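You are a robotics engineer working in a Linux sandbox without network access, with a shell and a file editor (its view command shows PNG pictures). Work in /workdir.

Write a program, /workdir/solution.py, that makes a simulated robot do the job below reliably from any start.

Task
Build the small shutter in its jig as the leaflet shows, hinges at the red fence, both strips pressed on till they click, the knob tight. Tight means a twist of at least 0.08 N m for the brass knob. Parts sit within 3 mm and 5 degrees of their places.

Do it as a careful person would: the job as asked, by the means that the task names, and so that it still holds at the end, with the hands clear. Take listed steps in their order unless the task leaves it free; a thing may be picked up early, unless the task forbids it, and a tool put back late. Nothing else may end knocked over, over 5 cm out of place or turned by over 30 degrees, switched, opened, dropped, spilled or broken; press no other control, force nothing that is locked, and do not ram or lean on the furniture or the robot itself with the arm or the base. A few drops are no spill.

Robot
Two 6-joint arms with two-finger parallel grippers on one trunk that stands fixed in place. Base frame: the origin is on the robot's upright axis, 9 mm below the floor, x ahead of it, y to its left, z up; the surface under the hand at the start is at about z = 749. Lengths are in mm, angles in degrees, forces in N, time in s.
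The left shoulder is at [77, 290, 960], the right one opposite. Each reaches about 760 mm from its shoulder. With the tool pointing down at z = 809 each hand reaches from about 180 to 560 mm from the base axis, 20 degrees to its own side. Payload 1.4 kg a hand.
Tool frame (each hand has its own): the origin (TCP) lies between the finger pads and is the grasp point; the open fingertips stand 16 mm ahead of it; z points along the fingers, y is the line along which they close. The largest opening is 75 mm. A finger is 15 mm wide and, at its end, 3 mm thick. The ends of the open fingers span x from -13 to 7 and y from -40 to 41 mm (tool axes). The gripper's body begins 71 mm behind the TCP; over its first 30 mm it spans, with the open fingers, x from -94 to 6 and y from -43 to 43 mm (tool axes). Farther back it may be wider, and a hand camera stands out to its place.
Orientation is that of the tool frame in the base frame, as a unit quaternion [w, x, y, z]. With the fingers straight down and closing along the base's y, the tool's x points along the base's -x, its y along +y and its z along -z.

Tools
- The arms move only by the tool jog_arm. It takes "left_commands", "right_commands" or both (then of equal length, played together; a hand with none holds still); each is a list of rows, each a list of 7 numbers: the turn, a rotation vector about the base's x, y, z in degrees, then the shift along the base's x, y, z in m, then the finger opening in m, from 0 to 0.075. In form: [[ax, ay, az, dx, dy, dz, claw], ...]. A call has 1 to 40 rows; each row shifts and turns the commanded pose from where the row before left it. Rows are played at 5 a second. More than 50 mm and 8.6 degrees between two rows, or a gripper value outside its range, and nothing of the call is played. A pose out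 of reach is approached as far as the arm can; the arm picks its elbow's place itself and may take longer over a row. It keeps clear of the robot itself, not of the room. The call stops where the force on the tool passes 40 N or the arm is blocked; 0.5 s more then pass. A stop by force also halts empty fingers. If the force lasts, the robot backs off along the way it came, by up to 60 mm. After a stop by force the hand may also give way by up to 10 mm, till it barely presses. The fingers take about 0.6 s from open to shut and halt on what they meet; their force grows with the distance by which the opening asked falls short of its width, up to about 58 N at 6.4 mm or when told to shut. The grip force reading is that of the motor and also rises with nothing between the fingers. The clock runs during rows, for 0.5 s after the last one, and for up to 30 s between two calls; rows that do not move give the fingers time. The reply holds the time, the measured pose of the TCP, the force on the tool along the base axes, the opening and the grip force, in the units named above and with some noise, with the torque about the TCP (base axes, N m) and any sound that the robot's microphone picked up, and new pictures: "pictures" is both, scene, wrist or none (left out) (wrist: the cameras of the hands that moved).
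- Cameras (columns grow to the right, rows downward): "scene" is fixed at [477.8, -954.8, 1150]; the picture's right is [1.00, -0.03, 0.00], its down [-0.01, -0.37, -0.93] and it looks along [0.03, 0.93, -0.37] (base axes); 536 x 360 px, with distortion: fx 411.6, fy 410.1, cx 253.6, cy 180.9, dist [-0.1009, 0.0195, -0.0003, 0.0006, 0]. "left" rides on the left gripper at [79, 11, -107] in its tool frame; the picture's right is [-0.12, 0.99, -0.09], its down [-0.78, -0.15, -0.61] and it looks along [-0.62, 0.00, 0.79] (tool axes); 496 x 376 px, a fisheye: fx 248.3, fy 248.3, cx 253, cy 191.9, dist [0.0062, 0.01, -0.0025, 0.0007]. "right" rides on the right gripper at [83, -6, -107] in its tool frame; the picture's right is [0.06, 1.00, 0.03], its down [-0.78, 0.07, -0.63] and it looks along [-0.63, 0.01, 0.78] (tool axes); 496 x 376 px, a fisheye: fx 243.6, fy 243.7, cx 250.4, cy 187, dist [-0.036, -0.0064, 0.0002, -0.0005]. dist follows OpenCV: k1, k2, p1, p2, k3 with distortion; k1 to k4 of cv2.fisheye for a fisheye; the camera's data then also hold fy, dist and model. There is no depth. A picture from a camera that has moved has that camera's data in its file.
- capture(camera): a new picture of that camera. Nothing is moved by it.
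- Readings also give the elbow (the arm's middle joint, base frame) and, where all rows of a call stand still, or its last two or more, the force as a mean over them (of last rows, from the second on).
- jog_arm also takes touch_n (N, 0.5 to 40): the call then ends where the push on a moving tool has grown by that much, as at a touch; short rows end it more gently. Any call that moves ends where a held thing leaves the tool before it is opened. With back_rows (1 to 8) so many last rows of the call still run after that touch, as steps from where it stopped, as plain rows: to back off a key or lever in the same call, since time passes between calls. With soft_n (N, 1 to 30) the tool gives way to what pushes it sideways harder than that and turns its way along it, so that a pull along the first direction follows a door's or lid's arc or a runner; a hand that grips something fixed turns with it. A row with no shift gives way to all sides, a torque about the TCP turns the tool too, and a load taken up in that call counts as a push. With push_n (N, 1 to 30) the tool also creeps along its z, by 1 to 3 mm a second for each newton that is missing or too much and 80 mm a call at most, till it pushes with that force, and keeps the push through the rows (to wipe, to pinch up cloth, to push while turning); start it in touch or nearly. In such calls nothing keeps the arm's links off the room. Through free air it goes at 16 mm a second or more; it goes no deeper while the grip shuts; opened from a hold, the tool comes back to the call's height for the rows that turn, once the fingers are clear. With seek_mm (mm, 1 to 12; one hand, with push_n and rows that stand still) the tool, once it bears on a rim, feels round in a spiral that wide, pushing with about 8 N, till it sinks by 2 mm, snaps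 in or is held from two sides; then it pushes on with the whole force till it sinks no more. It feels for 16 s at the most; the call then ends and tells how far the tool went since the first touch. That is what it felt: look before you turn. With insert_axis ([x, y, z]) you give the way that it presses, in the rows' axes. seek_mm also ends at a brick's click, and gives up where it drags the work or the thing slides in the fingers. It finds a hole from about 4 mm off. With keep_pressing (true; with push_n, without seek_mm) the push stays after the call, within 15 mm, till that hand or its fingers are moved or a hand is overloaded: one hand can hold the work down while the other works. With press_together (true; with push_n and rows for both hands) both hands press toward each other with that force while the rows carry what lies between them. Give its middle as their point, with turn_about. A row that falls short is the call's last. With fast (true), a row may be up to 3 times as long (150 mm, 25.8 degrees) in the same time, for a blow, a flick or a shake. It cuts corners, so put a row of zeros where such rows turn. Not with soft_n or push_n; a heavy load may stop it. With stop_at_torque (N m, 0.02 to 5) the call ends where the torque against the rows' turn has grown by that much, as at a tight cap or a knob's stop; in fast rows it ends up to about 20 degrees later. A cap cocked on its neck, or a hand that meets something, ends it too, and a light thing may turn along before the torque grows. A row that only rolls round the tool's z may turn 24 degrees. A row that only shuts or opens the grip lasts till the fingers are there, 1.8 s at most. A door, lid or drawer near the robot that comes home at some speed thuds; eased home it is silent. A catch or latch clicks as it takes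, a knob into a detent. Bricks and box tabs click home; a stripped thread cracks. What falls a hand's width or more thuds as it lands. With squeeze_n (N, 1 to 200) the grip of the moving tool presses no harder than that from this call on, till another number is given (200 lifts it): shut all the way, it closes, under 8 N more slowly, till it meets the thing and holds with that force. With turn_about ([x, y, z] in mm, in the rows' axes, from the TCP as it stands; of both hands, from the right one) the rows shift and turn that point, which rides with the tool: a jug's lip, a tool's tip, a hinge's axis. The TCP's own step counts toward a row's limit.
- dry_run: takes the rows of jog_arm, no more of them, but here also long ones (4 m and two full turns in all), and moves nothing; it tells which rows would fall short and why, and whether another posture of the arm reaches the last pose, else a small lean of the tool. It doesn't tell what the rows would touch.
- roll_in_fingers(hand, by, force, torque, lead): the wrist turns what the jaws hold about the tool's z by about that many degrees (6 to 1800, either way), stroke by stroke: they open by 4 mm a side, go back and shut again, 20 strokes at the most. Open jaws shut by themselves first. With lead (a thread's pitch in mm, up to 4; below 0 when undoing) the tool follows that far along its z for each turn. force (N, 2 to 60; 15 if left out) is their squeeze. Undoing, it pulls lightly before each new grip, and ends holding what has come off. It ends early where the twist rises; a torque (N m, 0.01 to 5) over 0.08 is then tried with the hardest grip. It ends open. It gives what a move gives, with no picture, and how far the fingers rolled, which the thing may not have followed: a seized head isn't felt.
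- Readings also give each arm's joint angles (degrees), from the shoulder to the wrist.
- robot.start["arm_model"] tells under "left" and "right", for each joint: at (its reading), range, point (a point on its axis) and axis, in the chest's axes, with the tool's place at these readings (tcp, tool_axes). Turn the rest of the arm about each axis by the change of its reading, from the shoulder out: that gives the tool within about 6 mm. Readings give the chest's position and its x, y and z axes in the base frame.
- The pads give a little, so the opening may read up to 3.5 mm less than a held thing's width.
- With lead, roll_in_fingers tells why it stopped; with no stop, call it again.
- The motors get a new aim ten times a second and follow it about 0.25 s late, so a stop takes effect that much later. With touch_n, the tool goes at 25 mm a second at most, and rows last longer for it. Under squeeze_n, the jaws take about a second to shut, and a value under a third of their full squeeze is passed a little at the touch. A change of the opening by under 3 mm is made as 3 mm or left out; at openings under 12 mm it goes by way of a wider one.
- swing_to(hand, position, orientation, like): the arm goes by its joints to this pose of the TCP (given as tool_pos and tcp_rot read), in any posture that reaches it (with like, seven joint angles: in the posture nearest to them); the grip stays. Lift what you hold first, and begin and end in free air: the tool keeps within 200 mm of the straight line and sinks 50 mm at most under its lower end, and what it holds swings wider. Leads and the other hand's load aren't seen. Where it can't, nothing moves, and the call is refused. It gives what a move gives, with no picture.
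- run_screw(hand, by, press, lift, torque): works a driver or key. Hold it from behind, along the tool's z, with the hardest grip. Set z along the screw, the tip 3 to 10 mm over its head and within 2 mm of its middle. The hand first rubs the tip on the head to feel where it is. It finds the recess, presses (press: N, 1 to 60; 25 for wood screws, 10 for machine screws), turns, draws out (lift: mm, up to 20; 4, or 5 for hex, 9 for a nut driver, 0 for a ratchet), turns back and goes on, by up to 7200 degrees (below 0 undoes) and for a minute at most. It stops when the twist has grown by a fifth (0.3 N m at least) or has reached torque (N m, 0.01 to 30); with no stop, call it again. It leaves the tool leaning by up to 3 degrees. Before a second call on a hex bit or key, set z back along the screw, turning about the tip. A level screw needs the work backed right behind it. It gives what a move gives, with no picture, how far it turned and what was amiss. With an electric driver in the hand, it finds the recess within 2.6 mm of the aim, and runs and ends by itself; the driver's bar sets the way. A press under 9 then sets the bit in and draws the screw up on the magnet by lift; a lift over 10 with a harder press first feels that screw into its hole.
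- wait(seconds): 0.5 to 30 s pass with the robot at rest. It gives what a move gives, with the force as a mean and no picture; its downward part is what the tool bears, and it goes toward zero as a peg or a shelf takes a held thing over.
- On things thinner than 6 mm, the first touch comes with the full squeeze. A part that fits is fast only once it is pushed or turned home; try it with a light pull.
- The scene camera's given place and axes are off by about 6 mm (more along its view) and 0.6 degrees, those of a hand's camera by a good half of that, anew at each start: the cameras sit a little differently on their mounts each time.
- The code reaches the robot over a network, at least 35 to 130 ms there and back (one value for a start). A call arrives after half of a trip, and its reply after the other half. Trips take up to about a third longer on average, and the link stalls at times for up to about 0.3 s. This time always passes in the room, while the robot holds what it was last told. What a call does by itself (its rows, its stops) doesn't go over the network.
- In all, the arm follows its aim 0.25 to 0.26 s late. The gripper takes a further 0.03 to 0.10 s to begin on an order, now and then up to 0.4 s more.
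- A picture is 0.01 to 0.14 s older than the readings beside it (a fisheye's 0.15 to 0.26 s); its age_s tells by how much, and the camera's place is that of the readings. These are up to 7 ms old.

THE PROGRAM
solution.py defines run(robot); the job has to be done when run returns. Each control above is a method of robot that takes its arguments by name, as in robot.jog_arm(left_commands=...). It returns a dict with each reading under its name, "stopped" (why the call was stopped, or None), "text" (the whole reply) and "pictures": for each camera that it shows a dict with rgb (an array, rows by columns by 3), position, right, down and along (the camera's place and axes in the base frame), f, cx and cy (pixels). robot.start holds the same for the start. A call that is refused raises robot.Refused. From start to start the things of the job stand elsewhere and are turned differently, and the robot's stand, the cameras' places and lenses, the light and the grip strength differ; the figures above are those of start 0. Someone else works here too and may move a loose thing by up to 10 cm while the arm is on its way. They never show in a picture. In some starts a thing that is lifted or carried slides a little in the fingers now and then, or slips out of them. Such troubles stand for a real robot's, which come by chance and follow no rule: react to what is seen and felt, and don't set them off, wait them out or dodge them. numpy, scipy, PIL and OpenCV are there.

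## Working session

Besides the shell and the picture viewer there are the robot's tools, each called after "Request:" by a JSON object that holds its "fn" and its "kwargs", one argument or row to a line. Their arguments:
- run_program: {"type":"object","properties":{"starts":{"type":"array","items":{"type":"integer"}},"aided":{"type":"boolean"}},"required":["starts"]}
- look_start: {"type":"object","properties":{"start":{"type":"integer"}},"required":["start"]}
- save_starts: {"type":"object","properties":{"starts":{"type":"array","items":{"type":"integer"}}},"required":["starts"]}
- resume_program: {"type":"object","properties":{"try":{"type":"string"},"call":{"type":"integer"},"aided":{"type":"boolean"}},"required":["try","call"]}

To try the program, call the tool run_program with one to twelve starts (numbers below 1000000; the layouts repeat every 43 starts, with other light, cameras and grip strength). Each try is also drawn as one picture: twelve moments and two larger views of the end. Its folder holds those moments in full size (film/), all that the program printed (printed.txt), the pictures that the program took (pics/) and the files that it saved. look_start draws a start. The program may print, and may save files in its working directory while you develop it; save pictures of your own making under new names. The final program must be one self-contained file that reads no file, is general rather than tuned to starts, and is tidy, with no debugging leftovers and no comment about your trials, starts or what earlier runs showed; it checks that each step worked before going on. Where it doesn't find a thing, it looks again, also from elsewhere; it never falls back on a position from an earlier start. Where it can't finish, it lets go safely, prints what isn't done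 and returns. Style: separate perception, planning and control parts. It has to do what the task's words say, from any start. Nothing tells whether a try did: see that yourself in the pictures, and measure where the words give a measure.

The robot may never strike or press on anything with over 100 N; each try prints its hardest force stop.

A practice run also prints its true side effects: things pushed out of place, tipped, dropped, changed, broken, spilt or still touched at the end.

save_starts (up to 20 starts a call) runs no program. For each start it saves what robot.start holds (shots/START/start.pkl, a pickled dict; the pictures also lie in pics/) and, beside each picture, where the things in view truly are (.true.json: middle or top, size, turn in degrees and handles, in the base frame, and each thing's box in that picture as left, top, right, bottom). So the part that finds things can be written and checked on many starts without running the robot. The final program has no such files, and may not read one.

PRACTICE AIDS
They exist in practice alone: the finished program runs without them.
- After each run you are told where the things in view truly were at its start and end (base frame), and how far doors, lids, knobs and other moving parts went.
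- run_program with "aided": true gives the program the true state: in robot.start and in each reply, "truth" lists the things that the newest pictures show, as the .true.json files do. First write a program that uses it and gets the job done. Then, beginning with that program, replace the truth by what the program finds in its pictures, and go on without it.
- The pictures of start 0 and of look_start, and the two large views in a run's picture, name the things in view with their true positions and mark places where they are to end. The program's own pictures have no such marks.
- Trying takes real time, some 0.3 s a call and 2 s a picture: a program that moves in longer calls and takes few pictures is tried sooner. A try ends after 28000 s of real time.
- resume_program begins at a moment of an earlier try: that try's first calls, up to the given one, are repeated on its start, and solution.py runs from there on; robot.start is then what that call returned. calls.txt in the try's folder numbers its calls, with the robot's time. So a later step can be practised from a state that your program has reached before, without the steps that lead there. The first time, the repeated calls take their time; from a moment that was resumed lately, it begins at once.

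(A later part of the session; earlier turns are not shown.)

Request:
{"fn": "resume_program", "kwargs": {
  "try": "018_start16",
  "call": 375,
  "aided": true
}}

```text
start 16: the program ran to its end; ended at 1126 s after 135 calls; force stops 0; side effects: none; picture: runs/022_start16/film.png
truly, at the start (base frame, mm): hinged stile middle [435.0, -230.0, 755.0], turned -164.0 degrees; studded stile middle [393.0, -153.0, 760.0], turned -160.0 degrees; cross rail middle [395.0, 381.0, 745.0], turned 19.0 degrees; cross rail middle [556.0, 395.0, 745.0], turned -54.0 degrees; louver slat middle [238.0, 495.0, 757.0], turned -81.0 degrees; louver slat middle [243.0, 466.0, 757.0], turned -81.0 degrees; louver slat middle [247.0, 438.0, 757.0], turned -81.0 degrees; louver slat middle [252.0, 409.0, 757.0], turned -81.0 degrees; louver slat middle [256.0, 381.0, 757.0], turned -81.0 degrees; louver slat middle [261.0, 352.0, 757.0], turned -81.0 degrees; louver slat middle [266.0, 323.0, 757.0], turned -81.0 degrees; louver slat middle [270.0, 295.0, 757.0], turned -81.0 degrees; two-hole strip middle [542.0, -365.0, 755.0], turned -160.0 degrees; three-hole strip middle [514.0, -296.0, 755.0], turned -154.0 degrees; brass knob middle [472.0, 175.0, 750.0], turned 121.0 degrees; slat rack middle [254.0, 395.0, 746.0], turned -81.0 degrees
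truly, at the end (base frame, mm): hinged stile middle [444.0, 78.0, 764.0], turned -77.0 degrees; studded stile middle [288.0, 42.0, 769.0], turned -77.0 degrees; cross rail middle [333.0, 190.0, 768.0], turned 103.0 degrees; cross rail middle [395.0, -70.0, 768.0], turned -77.0 degrees; louver slat middle [341.0, 152.0, 762.0], turned -77.0 degrees; louver slat middle [349.0, 126.0, 762.0], turned -77.0 degrees; louver slat middle [355.0, 99.0, 762.0], turned -77.0 degrees; louver slat middle [360.0, 73.0, 762.0], turned -77.0 degrees; louver slat middle [367.0, 47.0, 762.0], turned -77.0 degrees; louver slat middle [374.0, 21.0, 762.0], turned -77.0 degrees; louver slat middle [380.0, -6.0, 762.0], turned -77.0 degrees; louver slat middle [387.0, -32.0, 762.0], turned -77.0 degrees; two-hole strip middle [441.0, 78.0, 780.0], turned -77.0 degrees; three-hole strip middle [288.0, 42.0, 780.0], turned -77.0 degrees; brass knob middle [288.0, 42.0, 800.0], turned 58.0 degrees; strip rest middle [525.0, -329.0, 745.0], turned -68.0 degrees
25|914 !in two-hole strip right 2.50 [-0.3 -0.8  0.9 -0.3 -0.2  0.6]
30|920 !sits two-hole strip [177. 149.  55.  44.] [ 0.1  0.5 -0.   0.1  0.6  0.3]
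36|934 !press -115 6 [0.7 1.9 4.7] [-0.36  0.31 -3.46]
38|938 !press -115 12 [-1.  -1.1  9.9] [ 2.19 -0.62 -4.67]
40|942 !press -115 20 [-1.9 -1.4 17.9] [ 2.96 -0.42 -4.08]
42|948 !press -115 30 [-0.4  1.5 25.5] [ 3.23  1.12 -2.67]
44|950 !truth [('two', [441.0, 78.0, 780.0], 0), ('thr', [514.0, -296.0, 755.0], 0)]
50|965 !press 115 6 [1.  0.7 5.2] [1.04 0.74 0.98]
52|969 !press 115 12 [-1.  -0.7  9.8] [0.52 1.17 1.03]
54|973 !press 115 20 [-1.8 -0.7 16.8] [0.56 1.13 2.58]
56|979 !press 115 30 [ 0.2 -0.5 25.9] [-0.46  1.46  2.22]
58|982 !truth [('two', [441.0, 78.0, 780.0], 0), ('thr', [514.0, -296.0, 755.0], 0)]
76|1013 !in three-hole strip right 0.00 [ 0.1 -0.4  1.4  0.1 -0.4  1.7]
81|1018 !sits three-hole strip [156. 137.  68.  46.] [-0.1 -0.4  0.2 -0.1 -0.4  0.2]
87|1032 !press -115 6 [-0.5 -2.1  5.3] [ 0.89 -0.68 -1.93]
89|1036 !press -115 12 [-0.3  0.5 10.5] [ 0.77  0.27 -2.89]
91|1040 !press -115 20 [ 0.   0.5 17.5] [ 4.28 -0.4  -2.25]
93|1046 !press -115 30 [ 0.1  2.2 26. ] [ 5.01  0.77 -1.64]
95|1048 !truth [('two', [441.0, 78.0, 780.0], 0), ('thr', [288.0, 41.0, 780.0], 0)]
100|1060 !press 115 6 [-0.4 -0.1  5.4] [ 0.3  -1.52  0.51]
102|1064 !press 115 12 [-0.9  0.4  9.3] [ 0.05 -1.38  0.3 ]
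104|1069 !press 115 20 [ 0.4  0.8 16.2] [ 0.15 -2.04  0.99]
106|1074 !press 115 30 [ 0.2  1.2 24.7] [ 0.17 -2.2   1.67]
108|1077 !truth [('two', [441.0, 78.0, 780.0], 0), ('thr', [288.0, 41.0, 780.0], 0)]
129|1118 !in knob left 0 [ 0.6 -0.6  1.2  0.6 -0.6  1.2]
134|1123 !sits knob [ 0.  0. 49. 40.] [ 0.1 -0.1  0.   0.1 -0.1  0. ]
calls 135 pics 36 cpu 7
```

```bash
cd /workdir && ls -la . src tools exp && wc -l src/*
```

```text
.:
total 372
drwxr-xr-x 11 agent agent   4096 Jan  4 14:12 .
drwxr-xr-x 22 root  root    4096 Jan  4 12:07 ..
-rw-r--r--  1 agent agent  92980 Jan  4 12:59 camerr.pkl
drwxr-xr-x  2 agent agent   4096 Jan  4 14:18 exp
-rw-r--r--  1 agent agent 119302 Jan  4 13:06 layouts.pkl
drwxr-xr-x  2 agent agent   4096 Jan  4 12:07 pics
drwxr-xr-x 35 agent agent   4096 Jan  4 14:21 runs
drwxr-xr-x 50 agent agent   4096 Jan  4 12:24 shots
-rw-r--r--  1 agent agent 111030 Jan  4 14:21 solution.py
drwxr-xr-x  2 agent agent   4096 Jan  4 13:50 src
drwxr-xr-x  2 agent agent   4096 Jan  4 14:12 src_old1
drwxr-xr-x  3 agent agent   4096 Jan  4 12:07 start0
drwxr-xr-x  2 agent agent   4096 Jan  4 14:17 tools
drwxr-xr-x  2 agent agent   4096 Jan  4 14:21 view

exp:
total 36
drwxr-xr-x  2 agent agent 4096 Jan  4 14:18 .
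drwxr-xr-x 11 agent agent 4096 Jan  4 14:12 ..
-rw-r--r--  1 agent agent  483 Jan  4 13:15 a.py
-rw-r--r--  1 agent agent 1799 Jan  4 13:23 b.py
-rw-r--r--  1 agent agent 1778 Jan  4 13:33 c.py
-rw-r--r--  1 agent agent  646 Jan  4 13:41 d.py
-rw-r--r--  1 agent agent 1466 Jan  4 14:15 e.py
-rw-r--r--  1 agent agent 1336 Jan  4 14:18 f.py
-rw-r--r--  1 agent agent  217 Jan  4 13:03 survey.py

src:
total 132
drwxr-xr-x  2 agent agent  4096 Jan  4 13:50 .
drwxr-xr-x 11 agent agent  4096 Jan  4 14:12 ..
-rw-r--r--  1 agent agent 16293 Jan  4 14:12 a_geometry.py
-rw-r--r--  1 agent agent 25268 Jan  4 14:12 b_perception.py
-rw-r--r--  1 agent agent 12297 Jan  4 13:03 c_finder.py
-rw-r--r--  1 agent agent  8278 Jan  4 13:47 d_planning.py
-rw-r--r--  1 agent agent 19539 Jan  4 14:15 e_transfer.py
-rw-r--r--  1 agent agent  7015 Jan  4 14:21 f_control.py
-rw-r--r--  1 agent agent  4954 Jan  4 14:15 g_survey.py
-rw-r--r--  1 agent agent 12350 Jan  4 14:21 h_handling.py

tools:
total 92
drwxr-xr-x  2 agent agent 4096 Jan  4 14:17 .
drwxr-xr-x 11 agent agent 4096 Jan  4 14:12 ..
-rw-r--r--  1 agent agent 5346 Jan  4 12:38 ba.py
-rw-r--r--  1 agent agent 3865 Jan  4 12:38 ba1.py
-rw-r--r--  1 agent agent 2803 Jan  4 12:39 ba2.py
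-rw-r--r--  1 agent agent  736 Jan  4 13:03 build.py
-rw-r--r--  1 agent agent 1114 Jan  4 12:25 cam.py
-rw-r--r--  1 agent agent  857 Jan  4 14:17 cmd.py
-rw-r--r--  1 agent agent 1455 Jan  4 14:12 cover.py
-rw-r--r--  1 agent agent 3821 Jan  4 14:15 dev.py
-rw-r--r--  1 agent agent 3568 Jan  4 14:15 devhooks.py
-rw-r--r--  1 agent agent  433 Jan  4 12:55 ed.py
-rw-r--r--  1 agent agent 4253 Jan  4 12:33 explib.py
-rw-r--r--  1 agent agent 2971 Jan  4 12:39 kin.py
-rw-r--r--  1 agent agent 1695 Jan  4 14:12 lay.py
-rw-r--r--  1 agent agent 1693 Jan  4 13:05 mklayouts.py
-rw-r--r--  1 agent agent 1059 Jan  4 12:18 mont.py
-rw-r--r--  1 agent agent  572 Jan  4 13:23 ov.py
-rw-r--r--  1 agent agent 1090 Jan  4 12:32 plot.py
-rw-r--r--  1 agent agent  507 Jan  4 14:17 tr.py
-rw-r--r--  1 agent agent  324 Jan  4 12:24 truth.py
   370 src/a_geometry.py
   479 src/b_perception.py
   224 src/c_finder.py
   158 src/d_planning.py
   353 src/e_transfer.py
   134 src/f_control.py
   106 src/g_survey.py
   245 src/h_handling.py
  2069 total
```

```bash
cd /workdir && cat src/a_geometry.py
```

```text
"""Builds the small shutter in its jig: stiles, cross rails, slats, strips, knob.

Parts of this file: geometry, perception, planning, control, and the job itself.
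Lengths are in mm and angles in degrees. A pose is a 4 x 4 matrix, a twist is a shift and a rotation vector.
"""
import itertools
from types import SimpleNamespace

import cv2
import numpy as np
from scipy.spatial import ConvexHull
from scipy.spatial.transform import Rotation

HANDS = ('left', 'right')
OTHER = {'left': 'right', 'right': 'left'}
OPEN = 75.0

# ======================================================================================================================
# Geometry: poses, the arms' kinematics and the shapes of things
# ======================================================================================================================


def shift(x=0.0, y=0.0, z=0.0):
    x, y, z = np.broadcast_arrays(x, y, z)
    pose = np.zeros(x.shape + (4, 4)) + np.eye(4)
    pose[..., 0, 3], pose[..., 1, 3], pose[..., 2, 3] = x, y, z
    return pose


def turn(axis, angle):
    angle = np.radians(angle)
    i, j = {'x': (1, 2), 'y': (2, 0), 'z': (0, 1)}[axis]
    pose = np.zeros(np.shape(angle) + (4, 4)) + np.eye(4)
    pose[..., i, i] = pose[..., j, j] = np.cos(angle)
    pose[..., j, i] = np.sin(angle)
    pose[..., i, j] = -pose[..., j, i]
    return pose


def inv(pose):
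    return np.linalg.inv(pose)


def norm(vectors):
    return np.linalg.norm(vectors, axis=-1)


def unit(vectors):
    return vectors / (norm(vectors)[..., None] + 1e-12)


def apply(pose, points):
    return np.asarray(points) @ pose[:3, :3].T + pose[:3, 3]


def from_twist(twist):
    pose = shift(*twist[:3])
    pose[:3, :3] = Rotation.from_rotvec(twist[3:], degrees=True).as_matrix()
    return pose


def to_twist(pose):
    return np.r_[pose[:3, 3], Rotation.from_matrix(pose[:3, :3]).as_rotvec(degrees=True)]


def adjoint(pose):
    """Carries a twist from a frame into that frame's parent."""
    matrix = np.zeros((6, 6))
    matrix[:3, :3] = matrix[3:, 3:] = pose[:3, :3]
    matrix[:3, 3:] = np.radians(np.cross(pose[:3, 3], pose[:3, :3].T).T)
    return matrix


SHOULDER = {'left': np.array([60.0, 300.0, 959.8]), 'right': np.array([60.0, -300.0, 959.8])}
SHOULDER_OUT, UPPER_ARM, FOREARM, ELBOW_OUT, WRIST = 20.0, 264.0, 245.0, 60.0, 73.7
TOOL = np.array([44.0, 0.0, 166.4])
JOINT_AXES = 'zyyyxz'
LINKS = [shift(SHOULDER_OUT), shift(z=UPPER_ARM), shift(-ELBOW_OUT, 0, FOREARM), shift(z=WRIST), shift(), shift(*TOOL)]
JOINT_LOW = np.array([-100.0, -40.0, 22.0, -85.0, -85.0, -115.0])
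JOINT_HIGH = np.array([100.0, 110.0, 139.0, 85.0, 85.0, 115.0])


def joint_frames(hand, joints):
    """The frames of the six joints and, last, of the tool."""
    frames = [shift(*SHOULDER[hand])]
    for k, axis in enumerate(JOINT_AXES):
        frames.append(frames[-1] @ turn(axis, joints[..., k]) @ LINKS[k])
    return frames


def forward(hand, joints):
    return joint_frames(hand, np.asarray(joints, float))[-1]


def backward(hand, tool):
    """Joint angles for one or many tool poses; NaN where the arm is too short."""
    wrist = tool[..., :3, 3] - tool[..., :3, :3] @ TOOL - SHOULDER[hand]
    swing = np.arctan2(wrist[..., 1], wrist[..., 0])
    axes = turn('z', -np.degrees(swing)) @ tool
    pitch = np.arctan2(axes[..., 0, 2], axes[..., 2, 2]) % (2 * np.pi)
    out = norm(wrist[..., :2]) - SHOULDER_OUT - WRIST * np.sin(pitch)
    up = wrist[..., 2] - WRIST * np.cos(pitch)
    lower = np.hypot(FOREARM, ELBOW_OUT)
    cosine = (out ** 2 + up ** 2 - UPPER_ARM ** 2 - lower ** 2) / (2 * UPPER_ARM * lower)
    bend = np.arccos(np.where(np.abs(cosine) <= 1, cosine, np.nan))
    lift = np.arctan2(out, up) - np.arctan2(lower * np.sin(bend), UPPER_ARM + lower * cosine)
    elbow = bend + np.arctan2(ELBOW_OUT, FOREARM)
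    side = np.arcsin(np.clip(-axes[..., 1, 2], -1, 1))
    roll = np.arctan2(axes[..., 1, 0], axes[..., 1, 1])
    return np.degrees(np.stack([swing, lift, elbow, pitch - lift - elbow, side, roll], -1))


def joint_room(joints):
    """Degrees left to the nearest joint limit; below zero for a posture that the arm can't take."""
    return np.nan_to_num(np.minimum(joints - JOINT_LOW, JOINT_HIGH - joints).min(-1), nan=-99.0)


def joint_twists(frames):
    """The twist in the base frame that one degree of each joint makes."""
    return np.array([adjoint(frame)[:, 3 + 'xyz'.index(axis)] for frame, axis in zip(frames, JOINT_AXES)]).T


def weight_torques(frames):
    """Roughly the torque in N m that the arm's own weight puts on each joint."""
    at = np.array([frame[:3, 3] for frame in frames])
    centres = np.vstack([(at[1:4] + at[2:5]) / 2, apply(frames[6], [[-44, 0, -136], [-30, 0, -90]])])
    weights = 9.81e-3 * np.array([1.2, 1.0, 0.45, 0.4, 0.8])
    torques = np.zeros(6)
    for k in range(1, 6):
        lever = weights[k - 1:] @ (centres[k - 1:] - at[k])
        torques[k] = frames[k][:2, 'xyz'.index(JOINT_AXES[k])] @ [-lever[1], lever[0]]
    return torques


WOOD, GREEN, RED, BRASS, STEEL, PAPER, DARK = range(7)
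LIGHTNESS = np.array([0.0, 0.15, -0.3, 0.0, 0.0, 0.3, -1.5])
COOLNESS = np.array([-0.4, 0.12, -1.0, -0.6, 0.0, -0.03, 0.0])


class Shape:
    """A union of convex pieces, with sample points along the edges that a camera can see."""

    def __init__(self, half=(0, 0, 0)):
        self.half = np.array(half, float)
        self.corners, self.faces, self.material, self.creased, self.samples = [], [], [], [], []

    def hull(self, corners, material, creased=True):
        corners = np.array(list(corners), float)
        self.corners.append(corners)
        self.faces.append(np.unique(ConvexHull(corners).equations.round(5), axis=0))
        self.material.append(material)
        self.creased.append(creased)

    def box(self, xs, ys, zs, material, creased=True):
        self.hull(itertools.product(xs, ys, zs), material, creased)

    def line(self, start, end, radius=0.0, material=-1):
        """Sample rows: point, tangent, radius of a rounded edge, material to one side (for holes), length."""
        start, end = np.array(start, float), np.array(end, float)
        length = norm(end - start)
        count = max(1, int(length / np.clip(length / 8, 3, 7)))
        points = start + np.outer((np.arange(count) + 0.5) / count, end - start)
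        return np.c_[points, np.tile([*unit(end - start), radius, material, length], (count, 1))]

    def rounded(self, start, end, radius):
        self.samples += [self.line(start, end, radius), self.line(end, start, radius)]

    def rod(self, start, end, radius, material, outlined=True):
        across = np.linalg.svd([np.subtract(end, start)])[2][1:]
        ring = radius * turn('z', np.arange(8) * 45.0)[:, :2, 0] @ across
        self.hull(np.vstack([ring + start, ring + end]), material, creased=False)
        if outlined:
            self.rounded(start, end, radius)

    def hole(self, x, radius):
        for ring, z in itertools.product(turn('z', np.arange(10) * 36.0), (0, 2 * self.half[2])):
            tangent = ring[:3, 1] if z else -ring[:3, 1]
            self.samples.append([[*(ring[:3, 0] * radius + [x, 0, z]), *-tangent, 0, DARK, 2 * radius]])

    def finish(self):
        """Finds the creases and puts the origin in the middle of the main body."""
        most = max(len(faces) for faces in self.faces)
        self.planes = np.array([np.resize(faces, (most, 4)) for faces in self.faces], np.float32)
        for corners, faces in itertools.compress(zip(self.corners, self.faces), self.creased):
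            for one, two in itertools.combinations(faces, 2):
                ends = corners[np.abs(np.c_[corners, np.ones(len(corners))] @ np.c_[one, two]).max(1) < 0.01]
                if len(ends) == 2:
                    rows = self.line(*ends)
                    for a, b in ((one[:3], two[:3]), (two[:3], one[:3])):
                        beyond = 0.3 * unit(b - (a @ b) * a) - 0.03 * a
                        rows = rows[self.distance(rows[:, :3] + beyond) > 0]
                    self.samples.append(rows)
        middle = np.array([0, 0, self.half[2]])
        self.samples = np.vstack(self.samples)
        self.samples[:, :3] -= middle
        self.corners = [corners - middle for corners in self.corners]
        self.planes[..., 3] += self.planes[..., :3] @ middle
        self.material = np.array(self.material)
        self.points = np.vstack(self.corners + [self.samples[:, :3]])
        self.low, self.high = self.points.min(0), self.points.max(0)
        return self

    def distance(self, points):
        """Signed distance of points from the shape, a little short near corners."""
        return (self.planes[..., :3] @ points.T.astype(np.float32) + self.planes[..., 3:]).max(1).min(0)

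    def cast(self, origin, rays):
        """Which of the rays hit the shape, how far along, on which piece and on a face with which normal."""
        rays = np.where(rays == 0, 1e-9, rays)
        ends = (np.array([self.low, self.high]) - origin)[:, None] / rays
        index = np.flatnonzero(np.maximum(ends.min(0).max(1), 0) < ends.max(0).min(1))
        rate = self.planes[..., :3] @ rays[index].T.astype(np.float32) + np.float32(1e-12)
        along = -(self.planes @ np.r_[origin, 1]).astype(np.float32)[..., None] / rate
        entries = np.where(rate < 0, along, -np.inf)
        entry = entries.max(1)
        entry[(entry < 0) | (entry > np.where(rate > 0, along, np.inf).min(1))] = np.inf
        hit = np.flatnonzero(np.isfinite(entry.min(0)))
        piece = entry.argmin(0)[hit]
        return index[hit], entry[piece, hit], piece, self.planes[piece, entries[piece, :, hit].argmax(1), :3]


# The kit at its nominal size. Long parts lie along their x. The jig's y points to the red fence.
JIG_FLOOR, JIG_RIM = 10.0, 19.8
STILE_Y, STILE_TOP, LAP_TOP, DOWEL_X, DOWEL_TOP, STUD_TOP = 81.4, 29.8, 14.2, 138.65, 35.7, 45.5
SLOT_MOUTHS = -90.85 + 28.11 * np.arange(8)
SLOT_LEAN, SLAT_LEAN, KNOB_THREAD = 28.0, 33.0, 4.0
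RACK_PITCH, RACK_FLOOR, REST_TOP = 30.2, 5.7, 13.0


def stile_shape(hinged):
    shape = Shape((155, 15.5, STILE_TOP / 2))
    inner = -1 if hinged else 1
    slotted = (6.7 * inner, 15.5 * inner)
    shape.box((-122.1, 122.1), (-15.5 * inner, slotted[0]), (0, STILE_TOP), GREEN)
    shape.box((-122.1, 122.1), slotted, (0, 3.5), GREEN)
    slope = np.tan(np.radians(SLOT_LEAN))
    walls = [[(-122.1, 3.5), (-122.1, STILE_TOP)]]
    for mouth, side in itertools.product(SLOT_MOUTHS, (-1, 1)):
        walls.append([(mouth + side * width - slope * depth, STILE_TOP - depth)
                      for width, depth in ((5.3, 0), (3.25, 5.5), (3.25, STILE_TOP - 3.5))])
    walls.append([(122.1, 3.5), (122.1, STILE_TOP)])
    for left, right in zip(walls[::2], walls[1::2]):
        shape.hull([(x, y, z) for x, z in left + right for y in slotted], GREEN)
    for end in (-1, 1):
        shape.box((122.1 * end, 155 * end), (-15.5, 15.5), (0, LAP_TOP), GREEN)
        shape.rod((DOWEL_X * end, 0, LAP_TOP), (DOWEL_X * end, 0, DOWEL_TOP - 1), 3.8, WOOD)
        if hinged:
            shape.rod((62 * end, 18.5, 27), (103 * end, 18.5, 27), 3.0, BRASS, outlined=False)
            shape.box((62 * end, 103 * end), (15, 17), (12, 30.3), BRASS, creased=False)
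    if not hinged:
        shape.rod((0, 0, STILE_TOP), (0, 0, STUD_TOP), 2.5, STEEL, outlined=False)
    return shape.finish()


def bar_shape(half, holes):
    shape = Shape(half)
    shape.box((-half[0], half[0]), (-half[1], half[1]), (0, 2 * half[2]), GREEN)
    for x, radius in holes:
        shape.hole(x, radius)
    return shape.finish()


def slat_shape():
    shape = Shape((73.6, 2.5, 14))
    arc = [(2.5 * np.cos(a), 11.5 + 2.5 * np.sin(a)) for a in np.radians([0, 40, 75, 105, 140, 180])]
    section = [(y, 14 + z) for y, z in arc] + [(-y, 14 - z) for y, z in arc]
    shape.hull([(x, y, z) for x in (-73.6, 73.6) for y, z in section], GREEN, creased=False)
    for z in (2.5, 25.5):
        shape.rounded((-73.6, 0, z), (73.6, 0, z), 2.5)
    for x, (one, two) in itertools.product((-73.6, 73.6), zip(section, np.roll(section, 1, 0))):
        shape.samples.append(shape.line((x, *one), (x, *two)))
    return shape.finish()


def knob_shape():
    shape = Shape((13.5, 13.5, 13))
    ring = turn('z', np.arange(12) * 30.0)[:, :3, 0]
    shape.hull(np.vstack([ring * r + [0, 0, z] for r, z in ((9, 16.6), (12.6, 18.5), (13.6, 21), (12.6, 23.5), (9, 25.4), (3, 26))]), BRASS, creased=False)
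    shape.rod((0, 0, 0), (0, 0, 17), 9.0, BRASS)
    for spoke in turn('z', np.arange(24) * 15.0):
        shape.rounded(*apply(spoke, [[9, -0.5, 21], [9, 0.5, 21]]), 4.5)
    return shape.finish()


def jig_shape():
    shape = Shape((167.2, 109, 0))
    shape.box((-167.2, 167.2), (-109, 109), (0, JIG_FLOOR), WOOD)
    fence = [(0, JIG_FLOOR), (0, JIG_RIM - 3), (2.9, JIG_RIM), (11.6, JIG_RIM), (11.6, JIG_FLOOR)]
    for side in (-1, 1):
        shape.hull([(x, side * (97.4 + d), z) for x in (-167.2, 167.2) for d, z in fence], RED if side > 0 else WOOD)
        shape.hull([(side * (155.6 + d), y, z) for y in (-97.4, 97.4) for d, z in fence], WOOD)
        shape.hull([(side * x, end * (65.5 - d), z) for x in (125.8, 151.3) for end in (-1, 1) for d, z in fence[:3]],
                   WOOD)
    return shape.finish()


def stand_shape(half, floor, bars, top):
    """A plate with two bars across the parts that it carries."""
    shape = Shape((*half, 0))
    shape.box((-half[0], half[0]), (-half[1], half[1]), (0, floor), WOOD)
    for side in (-1, 1):
        shape.box(np.multiply(bars, side), (-half[1], half[1]), (floor, top), WOOD)
    return shape.finish()


def leaflet_shape(half_width):
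    """The leaning card and its prop; the origin is the middle of its foot."""
    shape = Shape((half_width, 0, 0))
    profile = np.array([(0, 0), (0.58, 1.28), (0.93, 0)]) * half_width
    shape.hull([(x, y, z) for x in (-half_width, half_width) for y, z in profile], PAPER)
    return shape.finish()


FINGER_OUTLINE = np.array([(6.4, 23.1, -50.5), (6.1, 14.85, -29.8), (5.9, 7.6, -11.9), (5.8, 2.75, 15.7),
                           (4.6, 0.6, 16.4), (-5.55, 0.4, 16.1), (-18.2, 0.37, 1.85), (-45, 2.1, -28.15)])
FINGERTIP = 16.0


def finger_shape(side):
    """One finger in tool axes, with its pad at y = 0."""
    shape = Shape()
    levels = [(FINGERTIP, -5.7, 3), (-12, -31, 7.6), (-29, -50, 15), (-40, -95, 20), (-52, -95, 24), (-71, -95, 26)]
    for pair in zip(levels, levels[1:]):
        shape.hull([(x, y * side, z) for z, back, thick in pair for x in (back, 6) for y in (0, thick)], DARK)
    return shape.finish()


def palm_shape():
    """The gripper's body and its camera, in the tool frame."""
    shape = Shape()
    shape.box((-95, 9), (-45, 45), (-90, -56), DARK)
    shape.box((-76, -12), (-32, 32), (-200, -90), DARK)
    shape.box((-12, 80), (-12, 12), (-124, -108), DARK)
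    shape.hull([(x, y, z) for x, z in ((70, -115), (93, -97), (111, -119), (88, -137)) for y in (-26, 26)], DARK)
    return shape.finish()


def link_shape(xs, ys, zs):
    shape = Shape()
    shape.box(xs, ys, zs, DARK)
    return shape.finish()


SHAPES = {
    'hinged stile': stile_shape(True),
    'studded stile': stile_shape(False),
    'cross rail': bar_shape((96.9, 15.75, 7.55), [(-STILE_Y, 4.1), (STILE_Y, 4.1)]),
    'two-hole strip': bar_shape((155, 15.5, 3.5), [(-DOWEL_X, 4.1), (DOWEL_X, 4.1)]),
    'three-hole strip': bar_shape((155, 15.5, 3.5), [(-DOWEL_X, 4.1), (DOWEL_X, 4.1), (0, 3.2)]),
    'slat': slat_shape(),
    'knob': knob_shape(),
    'jig': jig_shape(),
    'rack': stand_shape((48.5, 118), RACK_FLOOR, (35, 48.5), 16.5),
    'rest': stand_shape((114, 57), 4, (105, 114), REST_TOP),
    'leaflet': leaflet_shape(230),
}
FINGERS = {side: finger_shape(side) for side in (-1, 1)}
PALM = palm_shape()
WRIST_MOTORS = link_shape((-92, 35), (-36, 36), (-105, 35))
FOREARM_TUBE = link_shape((-32, 32), (-35, 35), (-FOREARM - 30, 30))
CHEST = link_shape((-100, 135), (-410, 410), (870, 925))


def hand_bodies(tool, gap):
    return [(FINGERS[side], tool @ shift(y=side * gap / 2)) for side in (-1, 1)] + [(PALM, tool)]


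def arm_bodies(frames, gap):
    """The shapes and poses of a hand and of the links behind it."""
    return hand_bodies(frames[6], gap) + [(WRIST_MOTORS, frames[4]), (FOREARM_TUBE, frames[3])]
```

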